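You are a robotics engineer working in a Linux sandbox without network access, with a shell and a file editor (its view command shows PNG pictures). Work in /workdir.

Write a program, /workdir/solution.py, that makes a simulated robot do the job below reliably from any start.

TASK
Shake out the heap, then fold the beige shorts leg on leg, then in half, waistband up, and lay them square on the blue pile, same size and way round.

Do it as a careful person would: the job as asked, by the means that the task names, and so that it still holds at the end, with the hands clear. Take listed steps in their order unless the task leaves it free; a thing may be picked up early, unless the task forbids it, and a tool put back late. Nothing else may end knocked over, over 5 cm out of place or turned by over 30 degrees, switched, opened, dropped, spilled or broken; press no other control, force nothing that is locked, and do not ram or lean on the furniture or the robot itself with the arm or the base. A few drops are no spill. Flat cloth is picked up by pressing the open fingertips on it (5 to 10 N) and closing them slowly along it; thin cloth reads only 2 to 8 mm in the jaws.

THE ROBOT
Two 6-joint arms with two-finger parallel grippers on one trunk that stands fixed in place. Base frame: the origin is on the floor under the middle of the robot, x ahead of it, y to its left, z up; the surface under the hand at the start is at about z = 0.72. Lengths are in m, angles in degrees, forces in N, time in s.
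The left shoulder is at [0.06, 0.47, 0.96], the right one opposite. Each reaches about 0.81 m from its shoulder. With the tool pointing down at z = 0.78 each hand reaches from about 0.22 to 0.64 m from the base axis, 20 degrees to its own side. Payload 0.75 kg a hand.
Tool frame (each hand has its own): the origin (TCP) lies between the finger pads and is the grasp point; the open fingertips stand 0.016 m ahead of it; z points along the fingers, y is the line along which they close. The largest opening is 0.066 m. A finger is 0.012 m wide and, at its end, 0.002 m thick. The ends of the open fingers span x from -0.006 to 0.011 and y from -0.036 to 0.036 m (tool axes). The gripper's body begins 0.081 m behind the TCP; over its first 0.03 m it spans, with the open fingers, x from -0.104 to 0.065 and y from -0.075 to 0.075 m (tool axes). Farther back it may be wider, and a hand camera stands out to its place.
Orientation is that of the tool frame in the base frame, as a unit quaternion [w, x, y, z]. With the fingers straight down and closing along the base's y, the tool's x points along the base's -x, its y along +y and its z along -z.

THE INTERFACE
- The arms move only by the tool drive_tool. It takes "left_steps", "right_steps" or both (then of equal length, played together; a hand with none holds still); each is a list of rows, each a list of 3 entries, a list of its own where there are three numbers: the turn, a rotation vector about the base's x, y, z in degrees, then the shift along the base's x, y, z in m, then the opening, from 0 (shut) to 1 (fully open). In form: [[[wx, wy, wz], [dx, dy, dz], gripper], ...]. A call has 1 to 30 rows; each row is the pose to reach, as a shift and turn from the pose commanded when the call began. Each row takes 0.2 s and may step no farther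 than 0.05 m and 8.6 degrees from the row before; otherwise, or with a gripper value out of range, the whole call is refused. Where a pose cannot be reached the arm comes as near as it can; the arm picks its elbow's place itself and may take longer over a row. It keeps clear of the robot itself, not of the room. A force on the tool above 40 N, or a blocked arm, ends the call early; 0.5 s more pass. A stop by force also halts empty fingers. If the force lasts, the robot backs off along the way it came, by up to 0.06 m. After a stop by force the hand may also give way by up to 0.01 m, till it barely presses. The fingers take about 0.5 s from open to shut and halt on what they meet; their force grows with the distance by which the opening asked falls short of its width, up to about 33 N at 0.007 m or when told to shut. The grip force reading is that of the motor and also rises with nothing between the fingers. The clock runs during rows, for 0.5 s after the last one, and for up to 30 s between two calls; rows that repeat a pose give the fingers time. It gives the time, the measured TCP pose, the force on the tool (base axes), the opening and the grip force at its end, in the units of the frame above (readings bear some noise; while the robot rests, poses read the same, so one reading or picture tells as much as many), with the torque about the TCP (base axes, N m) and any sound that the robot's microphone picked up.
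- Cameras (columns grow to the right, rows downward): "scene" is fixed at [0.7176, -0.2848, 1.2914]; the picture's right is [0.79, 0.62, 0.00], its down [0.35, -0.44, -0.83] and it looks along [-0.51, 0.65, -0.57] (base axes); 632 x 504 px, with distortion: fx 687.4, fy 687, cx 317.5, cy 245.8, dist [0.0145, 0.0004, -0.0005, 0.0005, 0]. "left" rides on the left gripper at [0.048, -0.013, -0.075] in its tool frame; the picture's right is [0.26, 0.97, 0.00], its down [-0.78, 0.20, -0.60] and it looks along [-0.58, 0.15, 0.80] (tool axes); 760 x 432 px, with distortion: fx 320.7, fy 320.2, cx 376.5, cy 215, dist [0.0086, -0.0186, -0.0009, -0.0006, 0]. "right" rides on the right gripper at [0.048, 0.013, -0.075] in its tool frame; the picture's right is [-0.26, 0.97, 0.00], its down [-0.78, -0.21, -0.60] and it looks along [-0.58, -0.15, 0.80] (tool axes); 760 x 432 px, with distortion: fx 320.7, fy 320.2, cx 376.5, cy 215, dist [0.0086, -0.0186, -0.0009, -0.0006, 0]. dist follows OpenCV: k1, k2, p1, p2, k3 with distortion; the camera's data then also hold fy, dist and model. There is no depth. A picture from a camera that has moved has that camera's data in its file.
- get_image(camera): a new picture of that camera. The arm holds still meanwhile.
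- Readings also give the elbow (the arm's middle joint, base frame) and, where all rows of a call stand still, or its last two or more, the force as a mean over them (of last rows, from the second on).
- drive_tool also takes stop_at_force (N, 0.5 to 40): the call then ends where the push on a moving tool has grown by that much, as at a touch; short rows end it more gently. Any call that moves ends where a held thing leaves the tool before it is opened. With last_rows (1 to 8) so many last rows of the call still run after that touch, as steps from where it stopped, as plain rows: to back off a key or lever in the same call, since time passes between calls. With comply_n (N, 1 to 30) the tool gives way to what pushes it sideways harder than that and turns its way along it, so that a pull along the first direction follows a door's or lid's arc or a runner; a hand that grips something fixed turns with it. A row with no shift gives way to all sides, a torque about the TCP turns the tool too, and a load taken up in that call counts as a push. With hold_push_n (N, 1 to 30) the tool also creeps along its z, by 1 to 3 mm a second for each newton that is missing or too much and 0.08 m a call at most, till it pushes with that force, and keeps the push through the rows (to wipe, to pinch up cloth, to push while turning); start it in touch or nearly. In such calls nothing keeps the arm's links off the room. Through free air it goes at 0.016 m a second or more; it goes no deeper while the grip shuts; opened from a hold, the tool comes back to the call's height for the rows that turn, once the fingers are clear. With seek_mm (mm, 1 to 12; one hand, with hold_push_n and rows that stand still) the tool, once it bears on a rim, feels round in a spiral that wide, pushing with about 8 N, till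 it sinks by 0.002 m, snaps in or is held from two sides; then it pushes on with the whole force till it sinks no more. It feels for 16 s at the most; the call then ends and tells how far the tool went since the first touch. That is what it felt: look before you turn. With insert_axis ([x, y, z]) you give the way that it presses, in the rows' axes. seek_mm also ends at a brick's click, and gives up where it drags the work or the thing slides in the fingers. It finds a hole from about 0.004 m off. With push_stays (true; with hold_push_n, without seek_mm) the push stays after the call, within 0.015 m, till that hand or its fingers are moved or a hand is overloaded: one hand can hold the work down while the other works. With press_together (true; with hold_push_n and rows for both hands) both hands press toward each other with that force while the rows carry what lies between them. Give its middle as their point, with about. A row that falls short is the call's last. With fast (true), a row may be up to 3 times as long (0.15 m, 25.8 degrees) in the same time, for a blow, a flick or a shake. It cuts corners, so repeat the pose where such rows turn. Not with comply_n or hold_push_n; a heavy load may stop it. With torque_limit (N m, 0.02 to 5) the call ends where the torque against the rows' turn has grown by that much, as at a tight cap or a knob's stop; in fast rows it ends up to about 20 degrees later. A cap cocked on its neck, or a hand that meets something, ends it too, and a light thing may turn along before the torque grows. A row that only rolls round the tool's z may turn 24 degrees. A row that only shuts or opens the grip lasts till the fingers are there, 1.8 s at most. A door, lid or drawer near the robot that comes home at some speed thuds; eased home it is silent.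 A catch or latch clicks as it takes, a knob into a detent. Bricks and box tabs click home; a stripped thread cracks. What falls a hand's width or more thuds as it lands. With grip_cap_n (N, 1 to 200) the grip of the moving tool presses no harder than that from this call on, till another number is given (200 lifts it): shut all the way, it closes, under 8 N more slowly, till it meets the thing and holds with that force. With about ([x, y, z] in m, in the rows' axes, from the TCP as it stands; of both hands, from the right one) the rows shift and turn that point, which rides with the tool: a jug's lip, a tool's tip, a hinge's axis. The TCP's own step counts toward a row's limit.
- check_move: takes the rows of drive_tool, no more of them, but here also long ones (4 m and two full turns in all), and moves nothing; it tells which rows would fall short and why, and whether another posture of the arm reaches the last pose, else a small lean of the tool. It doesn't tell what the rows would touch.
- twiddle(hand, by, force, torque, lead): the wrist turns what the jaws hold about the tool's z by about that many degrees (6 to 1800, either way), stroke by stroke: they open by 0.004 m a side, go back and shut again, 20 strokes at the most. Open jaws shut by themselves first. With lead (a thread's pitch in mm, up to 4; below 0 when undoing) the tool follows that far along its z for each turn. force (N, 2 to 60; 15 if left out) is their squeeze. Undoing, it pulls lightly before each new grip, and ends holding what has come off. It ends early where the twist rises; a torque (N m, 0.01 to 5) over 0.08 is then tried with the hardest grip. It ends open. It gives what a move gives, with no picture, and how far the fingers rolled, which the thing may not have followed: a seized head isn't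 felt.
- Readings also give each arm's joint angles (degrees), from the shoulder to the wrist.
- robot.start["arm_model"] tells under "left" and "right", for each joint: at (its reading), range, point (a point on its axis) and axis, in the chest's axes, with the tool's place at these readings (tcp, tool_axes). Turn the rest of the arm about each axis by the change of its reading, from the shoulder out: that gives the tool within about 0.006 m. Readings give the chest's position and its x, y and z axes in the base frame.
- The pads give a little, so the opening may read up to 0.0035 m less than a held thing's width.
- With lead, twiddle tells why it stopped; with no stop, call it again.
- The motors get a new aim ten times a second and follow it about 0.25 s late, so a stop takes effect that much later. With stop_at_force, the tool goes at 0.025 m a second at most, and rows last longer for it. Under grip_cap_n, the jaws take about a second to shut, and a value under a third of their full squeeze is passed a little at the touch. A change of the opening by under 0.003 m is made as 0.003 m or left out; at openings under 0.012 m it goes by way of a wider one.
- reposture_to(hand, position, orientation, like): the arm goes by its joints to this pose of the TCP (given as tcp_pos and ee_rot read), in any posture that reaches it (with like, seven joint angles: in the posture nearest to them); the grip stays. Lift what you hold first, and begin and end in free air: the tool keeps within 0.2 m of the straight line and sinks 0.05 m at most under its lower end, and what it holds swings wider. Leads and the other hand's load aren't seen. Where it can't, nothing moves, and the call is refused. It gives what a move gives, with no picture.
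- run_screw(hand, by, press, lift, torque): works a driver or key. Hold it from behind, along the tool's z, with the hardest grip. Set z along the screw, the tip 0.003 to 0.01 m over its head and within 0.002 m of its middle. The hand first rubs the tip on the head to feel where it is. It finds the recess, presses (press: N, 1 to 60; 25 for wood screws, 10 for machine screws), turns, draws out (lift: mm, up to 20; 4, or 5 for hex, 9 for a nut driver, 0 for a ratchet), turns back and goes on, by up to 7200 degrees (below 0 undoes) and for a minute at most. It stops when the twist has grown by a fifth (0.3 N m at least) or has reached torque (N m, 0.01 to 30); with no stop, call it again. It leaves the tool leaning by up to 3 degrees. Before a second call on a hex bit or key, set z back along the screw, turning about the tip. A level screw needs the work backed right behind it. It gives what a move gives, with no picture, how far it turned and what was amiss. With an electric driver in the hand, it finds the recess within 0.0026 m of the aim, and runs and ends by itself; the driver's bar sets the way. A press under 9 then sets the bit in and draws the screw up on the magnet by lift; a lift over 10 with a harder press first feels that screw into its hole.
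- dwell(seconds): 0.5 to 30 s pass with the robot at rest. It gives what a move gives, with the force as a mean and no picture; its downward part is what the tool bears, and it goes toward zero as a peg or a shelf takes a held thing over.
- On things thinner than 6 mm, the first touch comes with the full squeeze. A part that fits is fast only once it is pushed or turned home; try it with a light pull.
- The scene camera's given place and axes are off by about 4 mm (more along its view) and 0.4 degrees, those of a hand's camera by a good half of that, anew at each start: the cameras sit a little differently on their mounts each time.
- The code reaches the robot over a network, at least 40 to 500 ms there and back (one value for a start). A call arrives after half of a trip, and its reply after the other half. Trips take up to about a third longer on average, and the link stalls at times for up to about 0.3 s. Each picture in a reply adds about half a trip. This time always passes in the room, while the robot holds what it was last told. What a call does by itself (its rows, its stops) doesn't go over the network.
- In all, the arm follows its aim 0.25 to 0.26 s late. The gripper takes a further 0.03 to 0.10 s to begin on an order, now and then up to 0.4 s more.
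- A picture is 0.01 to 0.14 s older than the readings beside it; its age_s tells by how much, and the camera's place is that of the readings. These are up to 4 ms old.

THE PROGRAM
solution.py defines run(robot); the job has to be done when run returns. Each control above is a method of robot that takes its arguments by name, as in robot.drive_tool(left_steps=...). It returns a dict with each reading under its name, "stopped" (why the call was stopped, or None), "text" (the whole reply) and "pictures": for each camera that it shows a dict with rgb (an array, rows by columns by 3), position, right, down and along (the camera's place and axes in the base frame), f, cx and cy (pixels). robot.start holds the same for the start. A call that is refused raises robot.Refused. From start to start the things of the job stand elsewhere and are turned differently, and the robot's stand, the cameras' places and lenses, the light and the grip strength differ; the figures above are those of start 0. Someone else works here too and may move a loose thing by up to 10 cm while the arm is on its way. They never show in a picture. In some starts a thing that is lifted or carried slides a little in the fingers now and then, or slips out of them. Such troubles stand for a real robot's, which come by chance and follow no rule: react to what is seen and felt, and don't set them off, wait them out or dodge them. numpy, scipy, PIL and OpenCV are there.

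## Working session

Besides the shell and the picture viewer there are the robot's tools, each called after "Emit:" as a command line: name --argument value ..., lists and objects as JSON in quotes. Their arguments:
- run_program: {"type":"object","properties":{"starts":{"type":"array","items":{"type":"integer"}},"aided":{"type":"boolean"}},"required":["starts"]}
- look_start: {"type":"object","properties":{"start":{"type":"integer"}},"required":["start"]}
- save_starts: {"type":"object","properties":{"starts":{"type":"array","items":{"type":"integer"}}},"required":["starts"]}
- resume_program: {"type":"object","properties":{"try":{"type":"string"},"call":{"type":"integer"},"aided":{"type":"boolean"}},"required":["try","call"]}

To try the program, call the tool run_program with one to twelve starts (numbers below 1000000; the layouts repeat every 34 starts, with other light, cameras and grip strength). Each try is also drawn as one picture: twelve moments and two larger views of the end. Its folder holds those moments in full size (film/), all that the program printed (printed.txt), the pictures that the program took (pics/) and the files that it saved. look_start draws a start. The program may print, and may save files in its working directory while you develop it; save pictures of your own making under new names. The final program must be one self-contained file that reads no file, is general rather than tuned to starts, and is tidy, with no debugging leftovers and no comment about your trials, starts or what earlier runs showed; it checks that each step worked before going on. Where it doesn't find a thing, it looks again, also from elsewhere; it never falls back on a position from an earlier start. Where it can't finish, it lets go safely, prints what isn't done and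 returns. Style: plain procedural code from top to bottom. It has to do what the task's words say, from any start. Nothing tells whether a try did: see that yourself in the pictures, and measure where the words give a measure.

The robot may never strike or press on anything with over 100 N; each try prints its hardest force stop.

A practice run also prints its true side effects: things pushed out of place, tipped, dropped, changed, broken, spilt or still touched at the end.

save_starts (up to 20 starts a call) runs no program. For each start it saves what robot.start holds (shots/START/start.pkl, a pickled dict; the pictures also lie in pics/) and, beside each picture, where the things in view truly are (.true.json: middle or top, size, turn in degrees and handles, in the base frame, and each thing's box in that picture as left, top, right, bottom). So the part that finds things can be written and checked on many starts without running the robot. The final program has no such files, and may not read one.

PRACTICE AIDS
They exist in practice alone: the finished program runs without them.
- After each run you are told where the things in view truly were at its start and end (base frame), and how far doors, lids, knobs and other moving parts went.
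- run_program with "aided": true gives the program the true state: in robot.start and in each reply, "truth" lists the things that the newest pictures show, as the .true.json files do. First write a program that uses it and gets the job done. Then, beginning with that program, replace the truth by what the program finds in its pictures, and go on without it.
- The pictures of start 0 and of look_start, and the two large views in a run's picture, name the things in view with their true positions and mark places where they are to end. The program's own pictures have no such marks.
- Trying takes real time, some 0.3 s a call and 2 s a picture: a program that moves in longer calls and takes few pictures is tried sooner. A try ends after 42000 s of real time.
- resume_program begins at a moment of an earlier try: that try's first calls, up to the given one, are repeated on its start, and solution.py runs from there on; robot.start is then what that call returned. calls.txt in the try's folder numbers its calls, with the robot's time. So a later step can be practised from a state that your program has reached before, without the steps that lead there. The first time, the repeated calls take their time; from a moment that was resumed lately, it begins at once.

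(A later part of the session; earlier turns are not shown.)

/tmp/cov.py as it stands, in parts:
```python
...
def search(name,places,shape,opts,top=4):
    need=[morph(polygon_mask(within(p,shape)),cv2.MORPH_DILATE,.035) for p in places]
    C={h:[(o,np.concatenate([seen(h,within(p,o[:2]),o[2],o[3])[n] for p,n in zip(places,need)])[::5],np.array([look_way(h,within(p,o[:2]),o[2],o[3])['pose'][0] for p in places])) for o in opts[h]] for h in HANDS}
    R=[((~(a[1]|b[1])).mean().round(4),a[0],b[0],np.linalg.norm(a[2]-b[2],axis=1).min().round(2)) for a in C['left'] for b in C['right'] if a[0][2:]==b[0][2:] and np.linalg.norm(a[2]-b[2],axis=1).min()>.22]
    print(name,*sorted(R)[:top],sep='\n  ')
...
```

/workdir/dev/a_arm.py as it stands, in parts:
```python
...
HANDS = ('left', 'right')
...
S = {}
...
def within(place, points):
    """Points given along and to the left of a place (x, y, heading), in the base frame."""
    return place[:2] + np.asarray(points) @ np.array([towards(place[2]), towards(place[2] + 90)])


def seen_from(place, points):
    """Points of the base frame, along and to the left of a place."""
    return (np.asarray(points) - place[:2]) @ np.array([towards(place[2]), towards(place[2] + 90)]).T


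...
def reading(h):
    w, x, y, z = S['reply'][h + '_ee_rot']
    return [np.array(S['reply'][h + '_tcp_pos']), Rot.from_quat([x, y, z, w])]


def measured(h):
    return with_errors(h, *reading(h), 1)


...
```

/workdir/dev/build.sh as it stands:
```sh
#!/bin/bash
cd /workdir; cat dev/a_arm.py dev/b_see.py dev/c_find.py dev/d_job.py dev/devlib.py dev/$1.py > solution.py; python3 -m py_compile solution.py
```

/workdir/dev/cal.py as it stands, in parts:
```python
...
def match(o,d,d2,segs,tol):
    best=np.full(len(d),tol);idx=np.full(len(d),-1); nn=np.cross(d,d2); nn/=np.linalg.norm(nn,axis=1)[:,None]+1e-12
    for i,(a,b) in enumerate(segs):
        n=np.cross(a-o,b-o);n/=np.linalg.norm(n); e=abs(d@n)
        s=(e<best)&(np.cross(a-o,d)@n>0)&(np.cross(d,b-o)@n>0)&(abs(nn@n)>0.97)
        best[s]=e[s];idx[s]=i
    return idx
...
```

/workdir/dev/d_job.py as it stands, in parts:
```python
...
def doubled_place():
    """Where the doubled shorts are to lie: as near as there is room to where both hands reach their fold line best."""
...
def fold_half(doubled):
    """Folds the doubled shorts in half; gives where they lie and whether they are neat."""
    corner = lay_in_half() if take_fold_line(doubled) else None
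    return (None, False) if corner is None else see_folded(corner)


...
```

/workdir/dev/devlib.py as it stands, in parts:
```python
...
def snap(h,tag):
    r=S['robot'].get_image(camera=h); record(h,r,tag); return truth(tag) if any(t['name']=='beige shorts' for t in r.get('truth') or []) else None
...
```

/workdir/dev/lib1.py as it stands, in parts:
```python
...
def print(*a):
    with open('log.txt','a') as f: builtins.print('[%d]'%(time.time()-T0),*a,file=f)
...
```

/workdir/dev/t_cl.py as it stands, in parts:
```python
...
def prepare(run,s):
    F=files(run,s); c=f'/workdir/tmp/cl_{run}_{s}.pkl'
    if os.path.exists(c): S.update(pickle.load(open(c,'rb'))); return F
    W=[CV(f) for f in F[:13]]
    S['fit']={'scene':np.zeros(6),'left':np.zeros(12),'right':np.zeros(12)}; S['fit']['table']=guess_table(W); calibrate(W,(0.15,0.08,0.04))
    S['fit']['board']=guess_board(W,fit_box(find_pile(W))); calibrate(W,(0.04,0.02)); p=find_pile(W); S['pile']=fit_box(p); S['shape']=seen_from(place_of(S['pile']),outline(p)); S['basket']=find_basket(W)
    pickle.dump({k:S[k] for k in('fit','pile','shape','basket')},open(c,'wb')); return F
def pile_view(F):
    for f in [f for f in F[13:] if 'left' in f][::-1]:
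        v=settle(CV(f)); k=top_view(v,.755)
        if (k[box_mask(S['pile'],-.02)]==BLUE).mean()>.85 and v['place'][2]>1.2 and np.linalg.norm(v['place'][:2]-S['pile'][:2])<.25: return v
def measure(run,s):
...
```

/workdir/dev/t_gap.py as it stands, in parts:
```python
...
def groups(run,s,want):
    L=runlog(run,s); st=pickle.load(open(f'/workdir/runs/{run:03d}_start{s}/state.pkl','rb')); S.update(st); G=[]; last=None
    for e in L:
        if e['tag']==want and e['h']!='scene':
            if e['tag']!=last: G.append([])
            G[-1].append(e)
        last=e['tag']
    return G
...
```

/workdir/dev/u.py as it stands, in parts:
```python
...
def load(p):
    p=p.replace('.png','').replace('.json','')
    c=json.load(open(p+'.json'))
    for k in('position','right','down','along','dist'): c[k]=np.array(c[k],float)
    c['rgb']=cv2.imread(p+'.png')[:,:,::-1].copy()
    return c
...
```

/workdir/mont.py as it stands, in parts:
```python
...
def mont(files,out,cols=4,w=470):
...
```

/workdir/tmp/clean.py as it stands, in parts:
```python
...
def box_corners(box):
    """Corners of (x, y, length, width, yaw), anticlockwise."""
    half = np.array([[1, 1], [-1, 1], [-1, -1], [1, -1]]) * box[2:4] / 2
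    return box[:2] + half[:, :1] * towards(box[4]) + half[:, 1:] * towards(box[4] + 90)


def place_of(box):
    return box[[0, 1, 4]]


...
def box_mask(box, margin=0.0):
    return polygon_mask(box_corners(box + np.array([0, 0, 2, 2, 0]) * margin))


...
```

View /workdir/tmp/a.png

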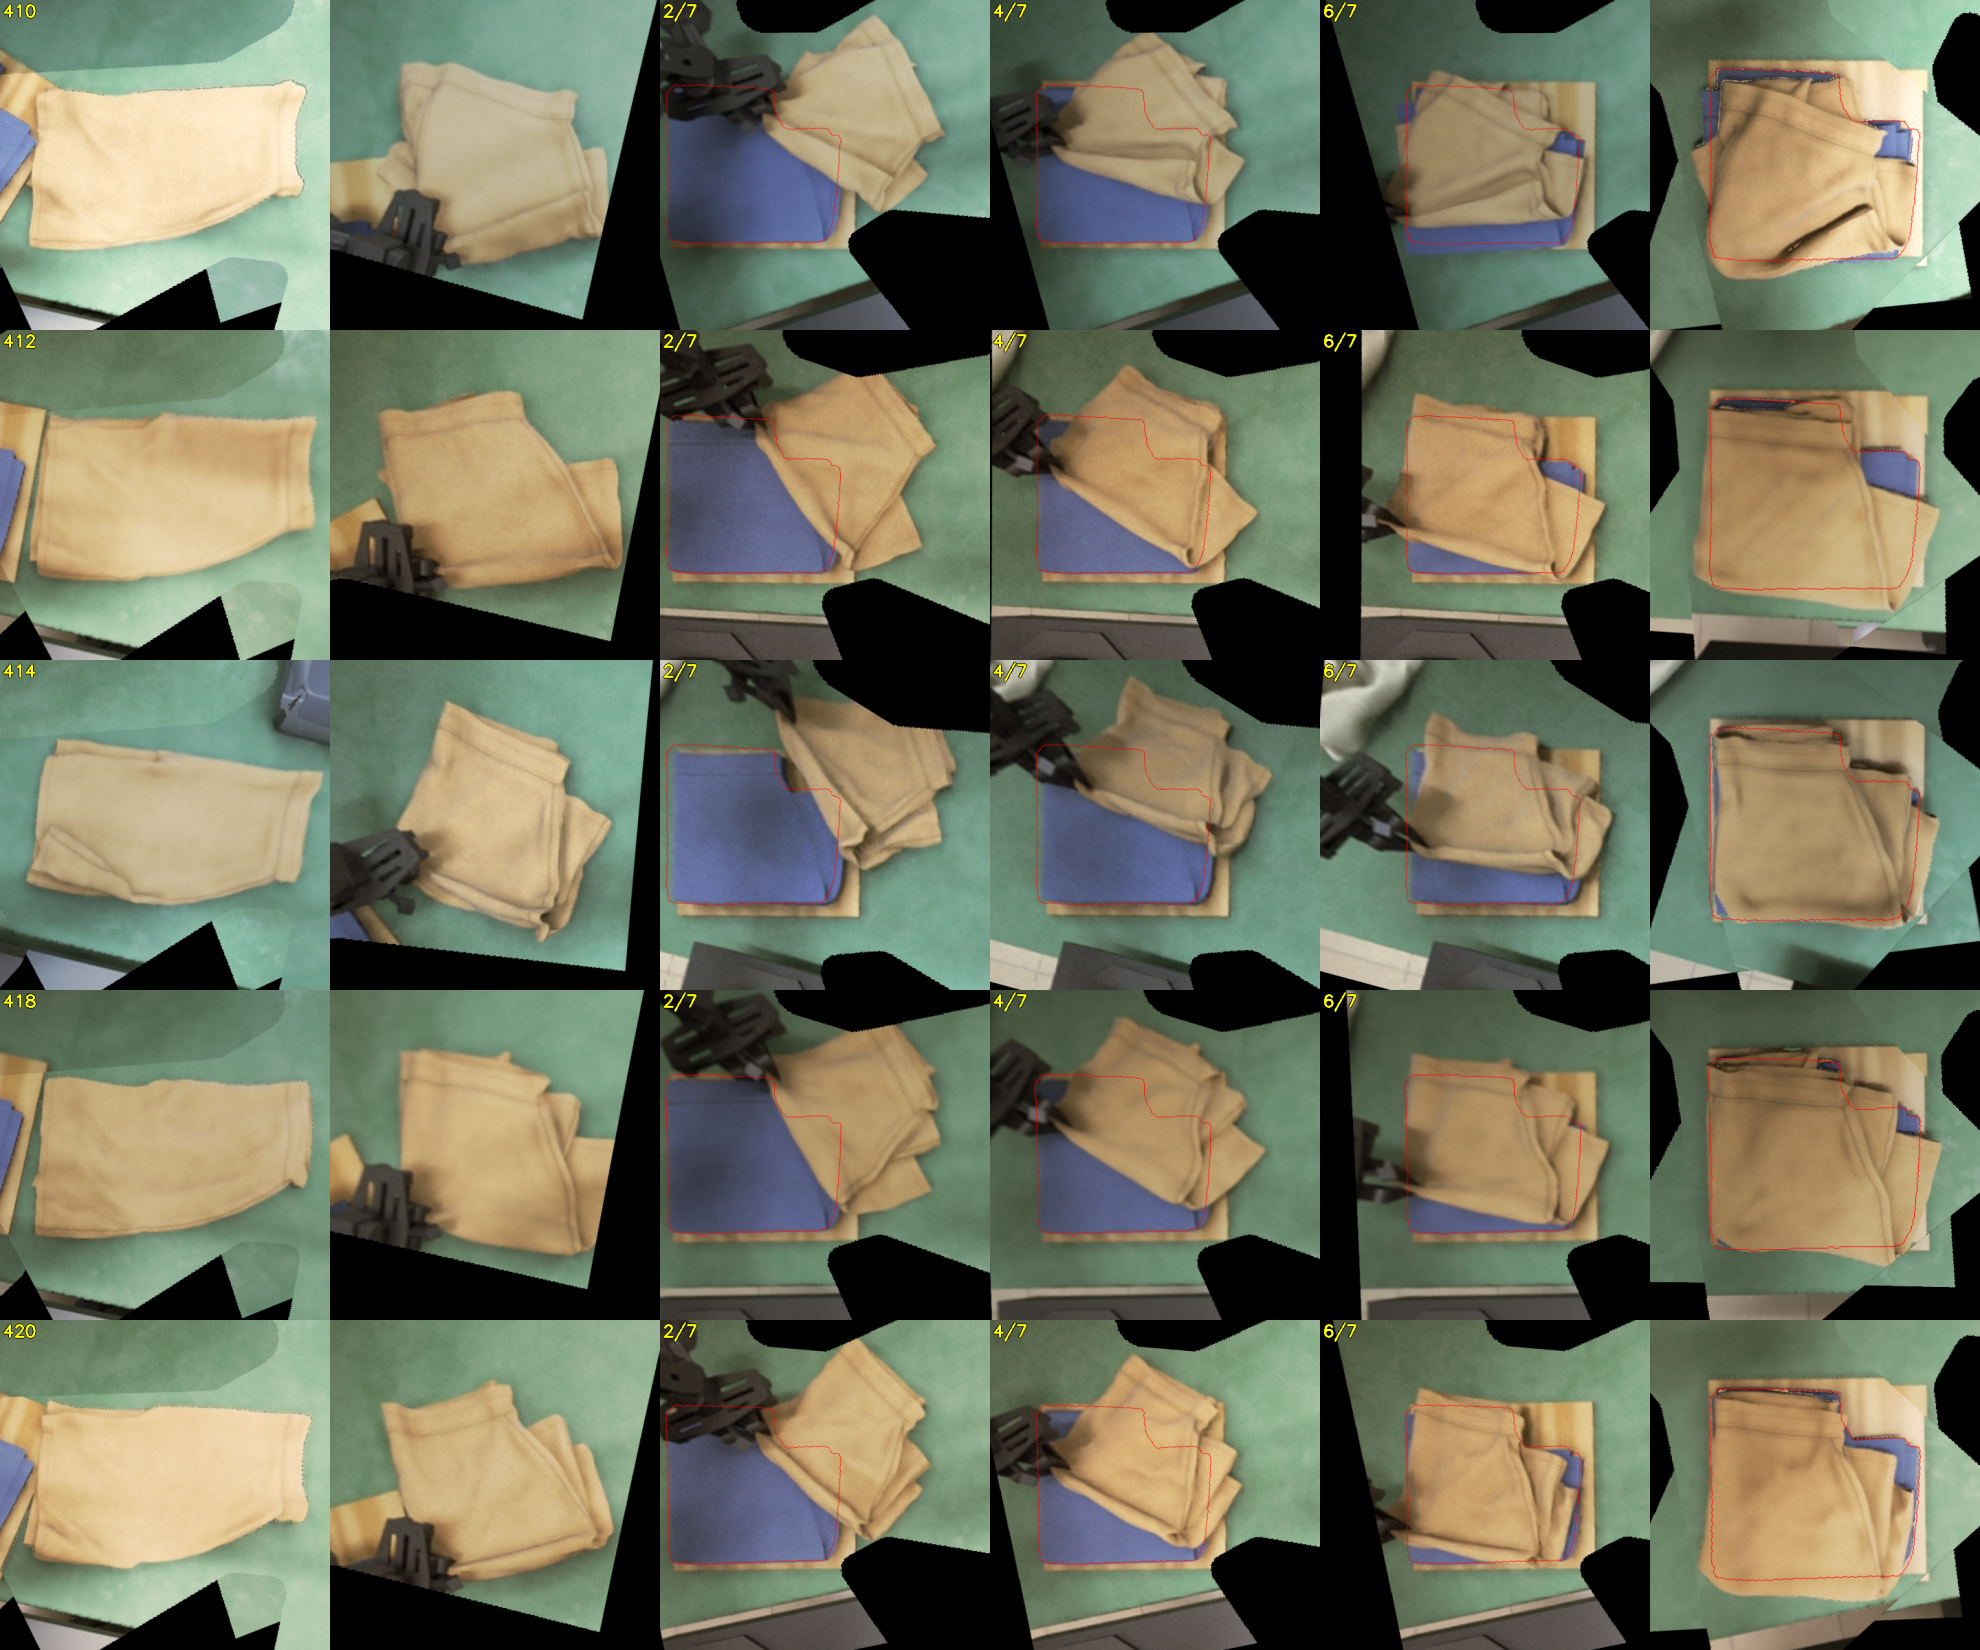

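```bash
cd /workdir/dev; for r in 028 029 030 031 032 033; do echo $r $(ls -d ../runs/${r}_* | sed 's/.*start//' | tr '\n' ' ') $(grep -l "RESULT" ../runs/${r}_*/log.txt | wc -l); done; diff <(sed -n '/^def press/,/^def release/p' d_job_030.py) <(sed -n '/^def press/,/^def release/p' d_job.py); diff <(sed -n '/^def fold_bites/,/^def see_folded/p' d_job_029.py) <(sed -n '/^def fold_bites/,/^def see_folded/p' d_job.py); grep -h "bites\|layers" ../runs/03[0-3]*/log.txt | cut -d' ' -f2- | cut -c1-150 | head -5
```

```text
028 204 205 206 207 209 210 211 217 221 224 226 233 10
029 0 12 13 15 17 2 3 5 6 7 8 9 6
030 240 242 243 247 248 252 253 254 259 262 264 271 10
031 272 274 277 278 289 290 293 298 299 302 303 304 12
032 307 309 314 318 324 325 329 331 333 334 336 337 0
033 340 342 343 345 346 349 351 354 357 361 364 369 5
5,6c5,6
<     push = {'hold': 5, 'tries': 1, 'hold_push_n': PUSH, 'insert_axis': [0, 0, -1]}
<     if not move({h: [way(touch[h] + 0.004 * UP, rows=3)] for h in touch}, **push):
---
>     push = {'hold': 7, 'tries': 1, 'hold_push_n': PUSH, 'insert_axis': [0, 0, -1]}
>     if not move({h: [way(touch[h] + 0.012 * UP, rows=2)] for h in touch}, **push):
44c44
<     S['tip'], S['middle'] = (within(place, (RISE, -0.18)), towards(place[2] - 20)), within(place, (0.13, -0.14))
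---
>     S['middle'] = within(place, (0.13, -0.14))
bites [([0.566, 0.021], (-31, 28)), ([0.36, 0.022], (9, 32))]
bites [([0.564, 0.089], (0, 20)), ([0.37, 0.069], (26, 44))]
bites [([0.558, 0.01], (-34, 32)), ([0.375, -0.002], (14, 36))]
bites [([0.554, 0.054], (-23, 20)), ([0.361, 0.058], (19, 40))]
bites [([0.554, 0.082], (-18, 16)), ([0.354, 0.066], (14, 32))]
```

```bash
cd /workdir/dev; cat > t_cl3.py <<'E'
from t_cl import *
ims=[]
for run in map(int,sys.argv[1].split(',')):
  for s in sorted(int(d.split('start')[1]) for d in glob.glob(f'/workdir/runs/{run:03d}_start*')):
    f=f'/workdir/runs/{run:03d}_start{s}/log.txt'
    if os.path.exists(f) and 'stacked' not in open(f).read(): continue
    try: txt,im,pv=measure(run,s)
    except Exception as e: print(s,'err',e); continue
    ims.append(lab(im,'%d %+d'%(s,S['pile'][4])))
mont(ims,'/workdir/tmp/a.png',int(sys.argv[2]),int(sys.argv[3]))
E
python3 t_cl3.py 30,31 6 330
```

```text
(no output)
```

View /workdir/tmp/a.png

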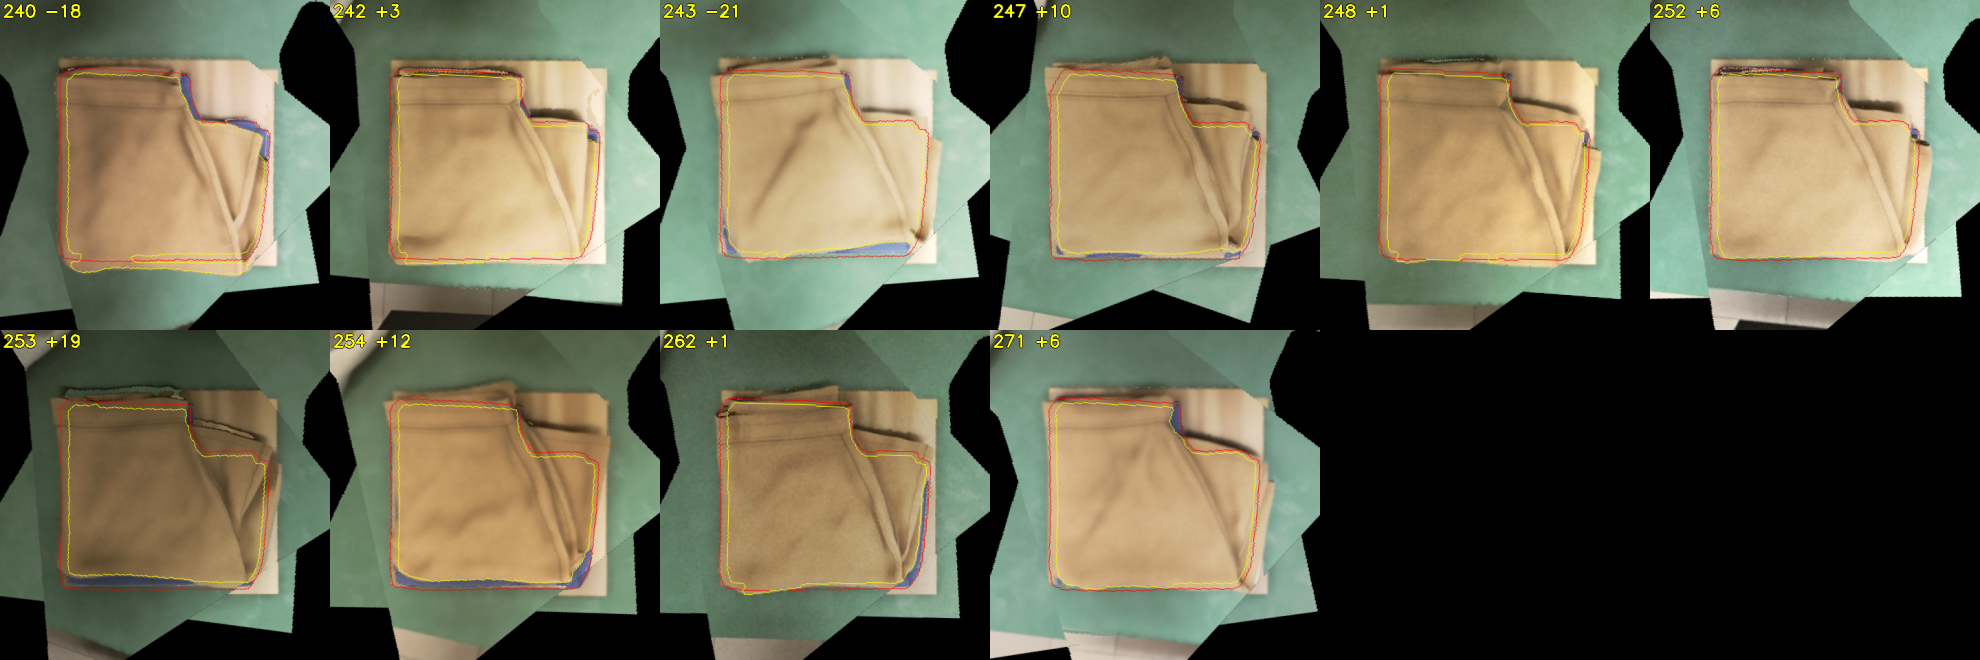

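```bash
cd /workdir/runs; for r in 029 030 033; do echo == $r; for d in ${r}_*; do awk -v s=${d#*start} '/\] bites/{if(!done){on=1; b=$0; sub(/.*bites /,"",b)}} on&&/\] (press|lift) right/{x=$0; sub(/.*err/,"",x); gsub(/, /,",",x); sub(/ g .*/,"",x); o=o" |"x} on&&/\] (hung|FORCED)/{gsub(/, /,",",b); sub(/.*\)\),\(/,"",b); print s,b,o; on=0; done=1}' $d/log.txt; done; done | cut -c1-200
```

```text
== 029
12 [0.352,0.038],(14,36))]  | [4,5,-4] r [-0.6,-1.2,-0.3] Fz 11.4 w 65.9 | [3,0,-21] r [0.3,0.2,-0.6] Fz -10.0 w 5.9
17 [0.362,0.015],(16,36))]  | [6,5,-2] r [-0.7,-1.2,-0.2] Fz 12.0 w 65.8 | [4,0,-17] r [0.2,0.6,-0.2] Fz -9.0 w 6.0
2 [0.39,0.019],(12,44))]  | [6,6,0] r [-0.6,-1.3,-0.1] Fz 11.7 w 65.9 | [3,0,-19] r [0.3,0.5,-0.5] Fz -10.7 w 7.3
5 [0.367,0.009],(12,36))]  | [2,6,-5] r [-0.6,-1.1,-0.5] Fz 12.2 w 65.7 | [0,-1,-10] r [0.3,0.4,-0.1] Fz -9.3 w 4.0 | [3,6,-5] r [-0.7,-1.2,-0.6] Fz 12.3 w 65.9 | [0,0,-20] r [0.1,0.3,-0.5] Fz -9.5 w 
6 [0.333,0.096],(15,32))]  | [4,5,-2] r [-0.8,-1.3,-0.1] Fz 13.7 w 66.0 | [5,-1,-23] r [0.4,-0.0,-0.7] Fz -9.5 w 7.4
8 [0.362,0.082],(21,40))]  | [5,6,-2] r [-0.7,-1.5,-0.0] Fz 12.7 w 66.1 | [3,2,-24] r [-0.1,0.2,-0.6] Fz -10.3 w 6.8
== 030
240 [0.36,0.022],(9,32))]  | [3,6,-1] r [-0.7,-1.2,0.7] Fz 11.4 w 65.5 | [1,1,-20] r [0.6,0.2,-0.6] Fz -9.2 w 11.1 | [3,7,-1] r [-1.2,-1.2,0.7] Fz 11.9 w 65.9 | [2,-2,-19] r [0.5,0.3,-0.5] Fz -9.8 w 6
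242 [0.37,0.069],(26,44))]  | [4,5,-1] r [-0.7,-1.6,-0.3] Fz 14.4 w 65.4 | [1,0,-22] r [0.1,0.8,-0.4] Fz -10.1 w 6.6
243 [0.375,-0.002],(14,36))]  | [5,6,-3] r [-0.6,-1.2,-0.3] Fz 11.9 w 65.7 | [3,0,-16] r [0.4,0.2,-0.6] Fz -10.6 w 7.6
247 [0.361,0.058],(19,40))]  | [7,4,-1] r [-0.1,-1.4,0.2] Fz 13.4 w 65.9 | [3,-2,-10] r [0.5,0.5,-0.1] Fz -9.9 w 6.2
248 [0.354,0.066],(14,32))]  | [6,5,-1] r [-0.6,-1.2,0.2] Fz 10.6 w 65.7 | [1,1,-22] r [0.5,0.1,-0.3] Fz -9.6 w 5.3
252 [0.349,0.095],(24,36))]  | [4,6,-1] r [-0.6,-1.3,0.1] Fz 13.0 w 65.9 | [0,-1,-24] r [0.3,0.5,-0.3] Fz -9.0 w 6.1
253 [0.344,0.096],(10,32))]  | [6,4,-4] r [-0.9,-1.3,-0.0] Fz 13.8 w 65.9 | [1,-3,-16] r [1.0,0.7,-0.4] Fz -8.2 w 5.7
254 [0.358,0.068],(11,36))]  | [4,6,0] r [-1.0,-0.9,-0.3] Fz 12.1 w 65.8 | [4,0,-23] r [0.3,0.3,-0.4] Fz -9.2 w 9.1
259 [0.327,0.101],(23,32))]  | [4,6,-1] r [-0.6,-0.9,-0.4] Fz 11.3 w 66.0 | [7,-2,-22] r [0.8,0.4,-0.3] Fz -9.6 w 6.4
262 [0.373,0.071],(23,44))]  | [5,5,-3] r [-0.3,-1.1,0.1] Fz 15.0 w 66.0 | [0,-1,-22] r [0.3,0.6,-0.1] Fz -10.6 w 6.3
264 [0.354,0.064],(21,36))]  | [4,6,-4] r [-0.6,-1.1,-0.4] Fz 13.0 w 65.8 | [4,1,-20] r [0.0,0.4,-0.0] Fz -9.7 w 9.0
271 [0.338,0.08],(9,32))]  | [5,6,1] r [-1.2,-1.4,0.0] Fz 12.0 w 65.8 | [0,0,-23] r [0.3,-0.2,-0.5] Fz -9.5 w 6.9
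== 033
340 [0.35,0.093],(22,36))]  | [4,1,-8] r [-0.0,-0.7,-0.3] Fz 13.9 w 23.2 | [0,-3,-14] r [0.3,0.7,-0.8] Fz -9.0 w 0.0 | [0,3,-8] r [-0.6,-0.6,-0.5] Fz 13.7 w 30.0 | [-3,-2,-23] r [0.4,0.9,-1.0] Fz -8.3
342 [0.361,0.027],(22,40))]  | [3,1,-9] r [-0.0,-0.6,-0.2] Fz 14.2 w 22.7 | [-1,-2,-17] r [0.7,0.9,-0.7] Fz -10.4 w 2.2
345 [0.317,-0.061],(24,24))]  | [1,2,-8] r [-0.4,-0.6,-0.1] Fz 14.8 w 22.9 | [-3,-1,-14] r [0.5,0.6,-0.6] Fz -9.8 w 0.0 | [0,3,-8] r [-0.4,-0.5,-0.1] Fz 12.2 w 29.7 | [-2,-1,-13] r [0.6,1.1,-0.8] Fz -
346 [0.331,0.077],(20,32))]  | [2,5,-5] r [-0.5,-1.3,-0.0] Fz 12.4 w 23.0 | [-1,-1,-11] r [0.6,0.8,-0.5] Fz -8.6 w 0.0 | [5,4,-5] r [-0.5,-1.1,0.0] Fz 10.5 w 29.9 | [0,-1,-13] r [0.1,0.7,-0.1] Fz -8.6
349 [0.367,0.041],(14,40))]  | [5,4,-9] r [-0.8,-1.2,0.1] Fz 13.6 w 23.0 | [1,-1,-10] r [0.6,0.6,-0.3] Fz -9.4 w 0.0 | [2,3,-9] r [-0.7,-0.9,0.4] Fz 14.4 w 30.0 | [-2,-3,-19] r [0.4,0.8,-0.9] Fz -8.3 
354 [0.352,0.083],(15,36))]  | [1,2,-8] r [-0.4,-0.7,-0.1] Fz 12.7 w 23.1 | [-2,-4,-15] r [1.0,0.5,-0.6] Fz -8.0 w 0.0 | [3,3,-8] r [-0.6,-1.0,-0.0] Fz 12.8 w 30.0 | [-2,-4,-22] r [0.9,1.0,-1.0] Fz -9
357 [0.357,0.011],(17,36))]  | [4,1,-9] r [-0.5,-0.8,-0.1] Fz 13.0 w 22.7 | [-1,-1,-16] r [0.3,0.5,-0.8] Fz -8.8 w 0.0 | [3,4,-9] r [-0.6,-0.8,-0.1] Fz 12.9 w 30.0 | [0,0,-8] r [0.3,0.4,-0.1] Fz -8.7 
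361 [0.333,0.105],(32,36))]  | [2,4,-9] r [-0.4,-1.3,-0.0] Fz 11.7 w 22.9 | [0,-3,-24] r [0.8,0.9,-0.5] Fz -9.0 w 2.3
364 [0.37,0.083],(9,40))]  | [4,4,-7] r [-0.4,-1.2,-0.2] Fz 13.0 w 65.5 | [1,1,-22] r [-0.0,0.3,-0.6] Fz -9.9 w 6.2
369 [0.336,0.08],(9,32))]  | [4,5,-3] r [-0.7,-0.9,0.4] Fz 12.5 w 65.5 | [2,0,-22] r [0.7,0.1,-0.6] Fz -9.2 w 6.3
```

```bash
cd /workdir/dev; cat > ends035.txt <<'E'
410 [[0.407,0.252],[0.555,0.302],[0.572,0.358],[0.468,0.281],[0.583,0.427]] 0.449 0.385 -108
411 [[0.532,0.292],[0.545,0.3],[0.589,0.428],[0.573,0.424],[0.546,0.602]] 0.457 0.426 -75
412 [[0.387,0.287],[0.535,0.422],[0.515,0.475],[0.502,0.425],[0.512,0.61]] 0.394 0.459 -86
413 [[0.408,0.224],[0.439,0.233],[0.572,0.305],[0.533,0.307],[0.613,0.459]] 0.441 0.372 -110
414 [[0.465,0.477],[0.509,0.52],[0.545,0.655],[0.525,0.628],[0.491,0.798]] 0.4 0.631 -74
415 [[0.457,0.442],[0.465,0.467],[0.543,0.626],[0.509,0.598],[0.494,0.772]] 0.384 0.602 -78
416 [[0.459,0.389],[0.462,0.386],[0.534,0.515],[0.506,0.513],[0.507,0.687]] 0.39 0.534 -85
417 [[0.52,0.263],[0.555,0.299],[0.602,0.425],[0.594,0.425],[0.568,0.597]] 0.459 0.417 -79
418 [[0.434,0.287],[0.504,0.347],[0.569,0.456],[0.525,0.419],[0.547,0.596]] 0.421 0.461 -89
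419 [[0.422,0.371],[0.439,0.374],[0.535,0.492],[0.508,0.502],[0.527,0.668]] 0.388 0.518 -90
420 [[0.367,0.283],[0.42,0.298],[0.515,0.363],[0.501,0.371],[0.56,0.527]] 0.403 0.418 -100
421 [[0.532,0.386],[0.557,0.409],[0.626,0.518],[0.613,0.507],[0.626,0.683]] 0.492 0.538 -89
E
cat > t_st.py <<'E'
from t_base import *
import glob,re
def row(s,P,B,extra=''):
    q=seen_from(B,P)*1000; print(s,'H0 %4d %4d  H1 %4d %4d  W2 %4d %4d  W3 %4d %4d  N %4d %4d'%tuple(q.ravel()),'| dH %3d dW %3d yaw %3d'%(np.linalg.norm(q[0]-q[1]),np.linalg.norm(q[2]-q[3]),B[2]),extra)
for run in (27,28,29,30,33):
  for d in sorted(glob.glob(f'/workdir/runs/{run:03d}_start*')):
    L=pickle.load(open(d+'/log.pkl','rb')); E=[e for e in L if e['tag']=='end']; T=open(d+'/log.txt').read()
    if not E or 'FORCED' in T: continue
    t=E[-1]['truth']; b=t['folded blue shorts']; c=t['beige shorts']; w=re.findall(r'hung right.* w (\S+)',T); bi=re.findall(r'bites .*?, \((-?\d+), (\d+)\)\), .*\((-?\d+), (\d+)\)',T)
    row('%d:%3s'%(run,d.split('start')[1]),np.array(c['own_corners']+[c['neck']])[:,:2],np.r_[b['centre'][:2],b['yaw']+90],'w %.1f %s'%(float(w[-1]),','.join(bi[-1]) if bi else ''))
for l in open('ends035.txt'):
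    s,P,x,y,a=l.split(); F=sorted(glob.glob(f'/workdir/runs/035_start{s}/pics/*.png')); row('35:'+s,np.array(eval(P)),np.array([float(x),float(y),float(a)+90]))
E
python3 t_st.py
```

```text
27:181 H0  -24 -164  H1   39 -154  W2  137  -15  W3  117  -27  N  129  149 | dH  64 dW  23 yaw   0 w 5.5 -25,12,17,32
27:188 H0    2 -156  H1   33 -137  W2  110  -13  W3   87  -12  N  102  154 | dH  36 dW  23 yaw   6 w 6.6 -10,20,24,40
27:189 H0   -7 -160  H1   60 -113  W2  118  -24  W3  130   -8  N  139  143 | dH  82 dW  19 yaw -13 w 5.9 -12,16,12,32
27:193 H0   34 -148  H1   57 -158  W2  136  -32  W3  115  -13  N  135  141 | dH  25 dW  27 yaw  13 w 6.9 -1,16,25,36
27:195 H0   41 -149  H1   71 -142  W2  134  -45  W3  122  -36  N  136  133 | dH  31 dW  14 yaw   8 w 7.4 -14,12,20,36
27:198 H0   16 -157  H1   45 -148  W2  134  -15  W3  115   -6  N  130  167 | dH  30 dW  20 yaw  11 w 7.3 -1,16,25,40
27:200 H0   -6 -157  H1   26 -156  W2  113  -12  W3  101  -16  N  124  158 | dH  33 dW  13 yaw -10 w 7.2 -12,16,12,36
29:  5 H0   26 -124  H1   22  -94  W2   83  -56  W3  111  -24  N  130  109 | dH  29 dW  42 yaw -20 w 7.6 -36,28,12,36
30:240 H0   10 -148  H1   47 -129  W2  139  -16  W3  119  -22  N  136  155 | dH  41 dW  21 yaw -18 w 6.7 -31,28,9,32
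30:242 H0   32 -148  H1   63 -132  W2  132  -22  W3  129  -22  N  136  141 | dH  34 dW   3 yaw   4 w 6.4 0,20,26,44
30:243 H0   33 -167  H1   67 -150  W2  161  -14  W3  142    0  N  137  156 | dH  38 dW  24 yaw -20 w 6.8 -34,32,14,36
30:247 H0   33 -153  H1   74 -139  W2  162  -13  W3  139   -6  N  149  150 | dH  43 dW  24 yaw  11 w 5.9 -23,20,19,40
30:248 H0   24 -160  H1   68 -141  W2  153  -23  W3  123  -20  N  141  150 | dH  48 dW  30 yaw   1 w 4.9 -18,16,14,32
30:252 H0   31 -162  H1   72 -138  W2  144  -14  W3  126  -15  N  138  143 | dH  47 dW  18 yaw   7 w 5.9 -2,12,24,36
30:253 H0   43 -166  H1   72 -143  W2  154   -8  W3  136  -25  N  143  162 | dH  37 dW  24 yaw  21 w 5.4 -22,8,10,32
30:254 H0   59 -139  H1   84 -157  W2  168  -26  W3  136   -8  N  145  154 | dH  30 dW  37 yaw  14 w 8.3 -21,16,11,36
30:262 H0   61 -143  H1   72 -146  W2  157  -15  W3  126  -16  N  120  149 | dH  12 dW  31 yaw   2 w 6.0 -11,20,23,44
30:271 H0   15 -173  H1   46 -158  W2  144  -18  W3  144  -17  N  140  157 | dH  34 dW   1 yaw   8 w 6.4 -23,12,9,32
33:364 H0   13 -156  H1   39 -156  W2  125  -17  W3  129  -17  N  144  139 | dH  26 dW   4 yaw   2 w 6.0 -23,20,9,40
33:369 H0  -42 -148  H1  -27 -144  W2  115  -15  W3   86  -35  N  137  143 | dH  15 dW  35 yaw  31 w 5.6 -23,16,9,32
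35:410 H0    1 -139  H1  126  -46  W2  125   12  W3   50  -93  N  114   81 | dH 156 dW 129 yaw -18 
35:411 H0   37 -148  H1   52 -144  W2  128  -32  W3  111  -31  N  131  146 | dH  15 dW  16 yaw  15 
35:412 H0  -18 -171  H1  138  -46  W2  121    7  W3  105  -41  N  128  142 | dH 200 dW  51 yaw   4 
35:413 H0   19 -150  H1   45 -131  W2  146  -18  W3  108  -29  N  131  140 | dH  32 dW  39 yaw -20 
35:414 H0   20 -165  H1   74 -136  W2  145  -16  W3  119  -37  N  133  135 | dH  61 dW  33 yaw  16 
35:415 H0   38 -171  H1   51 -148  W2  160   -9  W3  121  -29  N  142  143 | dH  26 dW  44 yaw  12 
35:416 H0   56 -150  H1   58 -153  W2  141  -31  W3  113  -31  N  129  142 | dH   4 dW  28 yaw   5 
35:417 H0   30 -162  H1   71 -134  W2  141  -19  W3  134  -17  N  141  155 | dH  50 dW   8 yaw  11 
35:418 H0    9 -174  H1   80 -115  W2  147   -7  W3  103  -43  N  128  132 | dH  92 dW  57 yaw   1 
35:419 H0   33 -147  H1   50 -144  W2  147  -26  W3  120  -16  N  139  150 | dH  17 dW  28 yaw   0 
35:420 H0  -12 -139  H1   37 -115  W2  119  -34  W3  104  -29  N  135  134 | dH  55 dW  16 yaw -10 
35:421 H0   37 -152  H1   62 -130  W2  133  -22  W3  120  -33  N  136  142 | dH  33 dW  17 yaw   1 
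```

```bash
cd /workdir/dev; cat t_pr.py | head -30; cat > t_pr2.py <<'E'
import re,glob,numpy as np,collections
for run,off in((29,4),(30,4),(31,4),(32,4),(33,12),(34,12)):
    R=collections.defaultdict(list); stops=0
    for d in sorted(glob.glob(f'/workdir/runs/{run:03d}_start*')):
        L=open(d+'/log.txt').read().split('\n'); st='?'; cur={}
        for l in L:
            m=re.match(r'\[\S+\] +(\S+) ?(.*)',l)
            if not m: continue
            k,r=m.groups()
            if k=='TRUTH' and r.split()[0][:3] in('hea','fan'): st=r.split()[0][:3]
            if k=='flat': st='flat'
            if k=='inseams': st='ins'
            if k=='bites': st='fold'
            if k=='folded': st='tow'
            if k=='STOPPED' and 'force' in r: stops+=1
            if k in('press','shut','lift'):
                h=r.split()[0]; e=eval(re.search(r'err (\[.*?\])',r).group(1)); F=float(re.search(r'Fz (\S+)',r).group(1)); w=float(re.search(r' w (\S+)',r).group(1))
                if k=='press': cur[h]=[e[2]+off,F,w]
                if k=='shut' and h in cur: cur[h]+=[F]
                if k=='lift' and h in cur and len(cur[h])==4:
                    c=cur.pop(h)
                    if st!='fold' or c[2]>60: R[st+h[0]].append(c[:2]+[c[3],w])
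    print(run,'stops',stops)
    for k in sorted(R): a=np.array(R[k]); print('   %-6s n %2d  height %.1f±%.1f  F %.1f  Fshut %.1f  w %.1f±%.1f'%(k,len(a),a[:,0].mean(),a[:,0].std(),a[:,1].mean(),a[:,2].mean(),np.median(a[:,3]),a[:,3].std())) if run in(30,31,33) else 0
E
python3 t_pr2.py
```

```text
import re,glob,sys,numpy as np
for r in sys.argv[1].split(','):
    R=[]
    for d in sorted(glob.glob('/workdir/runs/%s_start*'%r)):
        L=open(d+'/log.txt').read().split('\n'); last={}
        for l in L:
            if 'PASS 1' in l: break
            m=re.match(r'\[\d+\|([\d.]+)\] (low|press|shut|lift) (\w+) (\[.*?\]) err (\[.*?\]) r .* Fz (\S+) w (\S+)',l)
            if m:
                last[m[2],m[3]]=(float(m[1]),eval(m[4])[2],float(m[6]),float(m[7]))
                if m[2]=='lift':
                    h=m[3]; R.append([last['press',h][0]-last['low',h][0],last['low',h][1],last['press',h][1],last['press',h][2],last['shut',h][1],last['shut',h][2],last['lift',h][3]])
    R=np.array(R); print(r,len(R),'empty',(R[:,6]<1.2).mean().round(2))
    for q in (10,50,90): print('  ',q,np.percentile(R,q,axis=0).round(4).tolist())
29 stops 5
30 stops 3
   fanr   n 16  height 0.1±2.3  F 10.7  Fshut 1.7  w 2.2±0.7
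   flatl  n 13  height 1.5±1.7  F 8.3  Fshut 2.6  w 3.3±1.0
   flatr  n 25  height 2.8±1.4  F 9.8  Fshut 4.9  w 5.4±1.8
   foldl  n 15  height 2.6±2.4  F 12.5  Fshut 3.8  w 5.1±1.0
   foldr  n 13  height 2.5±1.4  F 12.6  Fshut 3.0  w 6.6±1.6
   heal   n 32  height 4.8±3.2  F 11.3  Fshut 4.2  w 4.2±1.6
   insl   n 12  height 1.3±2.2  F 12.8  Fshut 3.3  w 5.5±1.3
   towl   n  7  height 5.7±2.9  F 9.9  Fshut 6.7  w 4.4±1.2
   towr   n  1  height 1.0±0.0  F 11.8  Fshut 4.4  w 4.4±0.0
31 stops 5
   flatl  n  7  height 2.1±0.8  F 7.6  Fshut 3.5  w 4.7±2.2
   flatr  n 10  height 1.7±1.9  F 10.3  Fshut 6.2  w 4.8±2.2
   heal   n 108  height 1.4±2.6  F 11.4  Fshut 4.0  w 3.5±1.4
   hear   n 64  height 0.7±2.5  F 12.5  Fshut 3.8  w 3.8±2.0
   insl   n  3  height 1.3±2.1  F 13.1  Fshut 2.8  w 4.0±2.6
32 stops 2
33 stops 7
   fanr   n 21  height 1.8±1.9  F 11.0  Fshut 2.1  w 2.9±1.0
   flatl  n 16  height 1.6±1.6  F 10.1  Fshut 2.3  w 4.0±1.6
   flatr  n 26  height 4.9±1.7  F 11.7  Fshut 5.3  w 5.2±1.3
   foldl  n 17  height 2.2±1.9  F 12.8  Fshut 3.3  w 6.1±1.4
   foldr  n  2  height 7.0±2.0  F 12.8  Fshut 3.6  w 6.2±0.0
   heal   n 103  height 1.4±2.9  F 11.9  Fshut 3.0  w 4.3±1.6
   insl   n 10  height 0.8±1.6  F 12.9  Fshut 2.7  w 5.2±1.3
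   towl   n  8  height 17.1±12.0  F 12.8  Fshut 5.3  w 0.0±0.9
34 stops 0
```

```bash
cd /workdir/runs; for s in 410 412 418; do echo $s; python3 - $s <<'E'
import sys
L=[l.split() for l in open(f'/workdir/runs/035_start{sys.argv[1]}/calls.txt') if l[0].isdigit() or l.strip()[0].isdigit()]
print(' '.join('%s%s@%s'%(l[3][0],l[0],l[1]) for l in L[-52:-22]))
E
done; head -3 035_start412/calls.txt; ls /workdir/dev/e*.py | xargs grep -l "resume\|state.pkl" | head
```

```text
410
d107@187.1 d108@188.7 d109@189.8 d110@193.6 d111@195.0 d112@196.0 d113@198.3 d114@201.6 d115@203.1 d116@204.3 d117@208.3 d118@209.7 d119@210.7 d120@213.0 d121@216.0 d122@218.1 d123@221.0 d124@223.0 d125@226.8 d126@229.4 d127@231.8 g128@231.8 d129@233.8 d130@237.8 g131@237.9 d132@239.3 g133@239.3 d134@240.7 g135@240.8 d136@242.7
412
d95@167.8 d96@170.2 d97@174.0 d98@176.6 d99@180.1 g100@180.2 d101@182.2 g102@182.3 g103@182.5 d104@187.3 g105@187.4 g106@187.6 d107@188.9 d108@191.3 d109@194.5 d110@196.1 d111@199.1 d112@201.2 d113@205.1 d114@207.7 d115@210.3 g116@210.4 d117@212.5 d118@216.5 g119@216.6 d120@218.0 g121@218.1 d122@219.6 g123@219.7 d124@221.1
418
d114@239.6 d115@241.4 d116@242.9 d117@246.3 d118@248.0 d119@249.4 d120@252.1 d121@256.0 d122@257.9 d123@259.3 d124@262.8 d125@264.4 d126@265.6 d127@268.3 d128@271.6 d129@273.9 d130@277.0 d131@279.4 d132@283.5 d133@286.4 d134@289.2 g135@289.6 d136@292.0 d137@296.2 g138@296.6 d139@298.8 g140@299.1 d141@300.9 g142@301.3 d143@303.0
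1 1.8 s drive_tool
2 1.9 s get_image
3 2.1 s get_image
```

```bash
cd /workdir/dev; cat > mkstate.py <<'E'
"""mkstate.py RUN starts : prints the call of the pile picture and stores the state for resuming there"""
from t_cl import *
import base64
f='/workdir/tmp/states.pkl'; ST=pickle.load(open(f,'rb')) if os.path.exists(f) else {}
run=int(sys.argv[1])
for s in map(int,sys.argv[2].split(',')):
    F=prepare(run,s); pv=pile_view(F); n=F.index(pv['file'])-2
    C=[l.split() for l in open(f'/workdir/runs/{run:03d}_start{s}/calls.txt')]; c=[l for l in C if l[3]=='get_image'][n-1]
    st={k:S[k] for k in('fit','pile','shape','basket')}; st['basket']=S['basket'].copy(); t=S['fit']['table']
    st['basket'][[0,1,4]]=np.r_[within(place_of(t),((t-S['basket'])[2:4]/2-0.012)*[1,-1]),t[4]]
    st['near']=np.sort(box_corners(t)[:,0])[:2].mean(); st['id']=s; ST[float(c[1])]=st; print(s,'call',c[0],c[1])
pickle.dump(ST,open(f,'wb'))
open('states.py','w').write('import base64\nSTATES=pickle.loads(base64.b64decode(%r))\n'%base64.b64encode(pickle.dumps(ST)))
E
python3 mkstate.py 35 410,412,418,420,413
cat > e36b.py <<'E'
def variant(v): return {}
def resume(robot):
    t=min(STATES,key=lambda t:abs(t-robot.start['time_s'])); S.update(STATES[t]); S.update(robot=robot,reply=robot.start,tip=None,facing={},middle=np.array([.45,.05]))
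    S['clutter']=box_mask(S['basket'],0.008); S['sent']={h:reading(h) for h in HANDS}
    for h in HANDS: S[h]=measured(h)+[1.0]
    for h in HANDS:
        S['reply']=robot.reposture_to(hand=h,position=robot.start[h+'_tcp_pos'],orientation=robot.start[h+'_ee_rot'],like=robot.start[h+'_joint angles'])
_note=note
def note(*a):
    _note(*a)
    if a[0] in('bites','press','shut','lift','shake','hung','STOPPED','OFF','misfit','folded'): print(*[np.round(x,3).tolist() if isinstance(x,(np.ndarray,float)) else x for x in a])
def offsets(tag_):
    t=snap('scene',tag_)
    if t: c=np.array(t['own_corners']); note('OFF',tag_,'H',((c[1]-c[0])*1000).round(),'W',((c[3]-c[2])*1000).round())
_report=report
def report(tag_,hands=HANDS):
    _report(tag_,hands)
    if tag_ in('shut','lift','hung'): offsets(tag_)
def run(robot):
    resume(robot); offsets('start')
    fold_half(doubled_place()); offsets('folded')
E
cat states.py e36b.py > e36.py; ./build.sh e36
```

```text
410 call 91 157.0
412 call 100 180.2
418 call 98 205.7
420 call 101 201.2
413 call 88 179.6
```

Emit:
resume_program --try "035_start412" --call 100 --aided true

```text
start 412: the program ran to its end; ended at 233 s after 32 calls; force stops 0; side effects: shorts is still touched; picture: runs/036_start412/film.png
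truly, at the start (base frame, m): beige shorts middle [0.449, 0.031, 0.753], its own corners (two of the hem, then the upper outer ends) [[0.403, 0.041, 0.721], [0.412, -0.089, 0.721], [0.517, -0.087, 0.726], [0.542, 0.061, 0.722]], the middle of its top edge [0.469, -0.045, 0.721], 18% lying open; folded blue shorts middle [0.394, 0.459, 0.752], turned -86.0 degrees; folded blue shorts middle [0.4, 0.465, 0.736], turned -89.0 degrees; pile board middle [0.398, 0.464, 0.724], turned -87.0 degrees
truly, at the end (base frame, m): beige shorts middle [0.447, 0.115, 0.732], its own corners (two of the hem, then the upper outer ends) [[0.407, -0.026, 0.721], [0.464, -0.05, 0.734], [0.579, 0.028, 0.728], [0.568, 0.019, 0.749]], the middle of its top edge [0.633, 0.18, 0.749], 30% lying open; pile board middle [0.398, 0.464, 0.724], turned -87.0 degrees; folded blue shorts middle [0.394, 0.459, 0.752], turned -86.0 degrees; folded blue shorts middle [0.4, 0.465, 0.736], turned -89.0 degrees
OFF start H [12.0, 19.0, -4.0] W [-10.0, -8.0, 19.0]
misfit 0.013
bites [([0.569, 0.078], (-15, 20)), ([0.347, 0.079], (19, 36))]
press left [0.564, 0.079, 0.743] err [4, -4, -7] r [0.3, -0.8, -0.3] Fz 12.7 w 65.8 g 0.0
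press right [0.333, 0.075, 0.739] err [3, 5, -12] r [-0.4, -1.1, -0.4] Fz 12.7 w 65.8 g 0.0
shut left [0.561, 0.075, 0.744] err [3, -8, -1] r [0.4, -1.5, -0.4] Fz 5.4 w 7.0 g 23.0
shut right [0.339, 0.074, 0.739] err [8, 4, -1] r [-0.3, -1.3, 0.2] Fz 3.3 w 7.0 g 21.3
OFF shut H [14.0, 32.0, -4.0] W [-9.0, 0.0, 23.0]
lift left [0.554, 0.08, 0.764] err [-3, -2, -24] r [-0.3, 0.7, 0.1] Fz -8.9 w 6.2 g 13.7
lift right [0.335, 0.068, 0.762] err [4, -3, -22] r [0.9, 0.4, -0.2] Fz -9.6 w 4.6 g 13.6
OFF lift H [15.0, 34.0, -4.0] W [-9.0, 0.0, 23.0]
press right [0.34, 0.076, 0.74] err [1, 4, -12] r [-0.6, -0.9, -0.4] Fz 12.5 w 66.0 g 0.0
shut right [0.344, 0.077, 0.74] err [3, 4, -1] r [-0.7, -0.8, -0.5] Fz 5.8 w 5.3 g 20.1
OFF shut H [3.0, 41.0, -17.0] W [-16.0, 3.0, 21.0]
lift right [0.342, 0.069, 0.76] err [0, -4, -24] r [1.1, 0.8, -0.6] Fz -9.7 w 5.3 g 13.2
OFF lift H [5.0, 38.0, -10.0] W [-15.0, 2.0, 20.0]
shake left [0.592, 0.172, 1.168] err [5, -7, -10] r [-1.3, -1.2, -0.6] Fz -13.6 w 6.2 g 13.8
shake right [0.515, -0.035, 1.167] err [3, 6, -10] r [-1.7, 0.4, -0.0] Fz -11.8 w 5.2 g 12.1
hung left [0.592, 0.172, 1.168] err [5, -7, -10] r [-1.3, -1.2, -0.6] Fz -13.6 w 6.2 g 13.8
hung right [0.515, -0.035, 1.167] err [3, 6, -10] r [-1.7, 0.4, -0.0] Fz -11.8 w 5.2 g 12.1
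OFF hung H [52.0, -15.0, -42.0] W [23.0, -20.0, 19.0]
folded [0.453, 0.096, -24.0] grip [-0.099, 0.113] [0.014999999664723873, 0.019999999552965164]
OFF folded H [57.0, -24.0, 13.0] W [-11.0, -9.0, 21.0]
```

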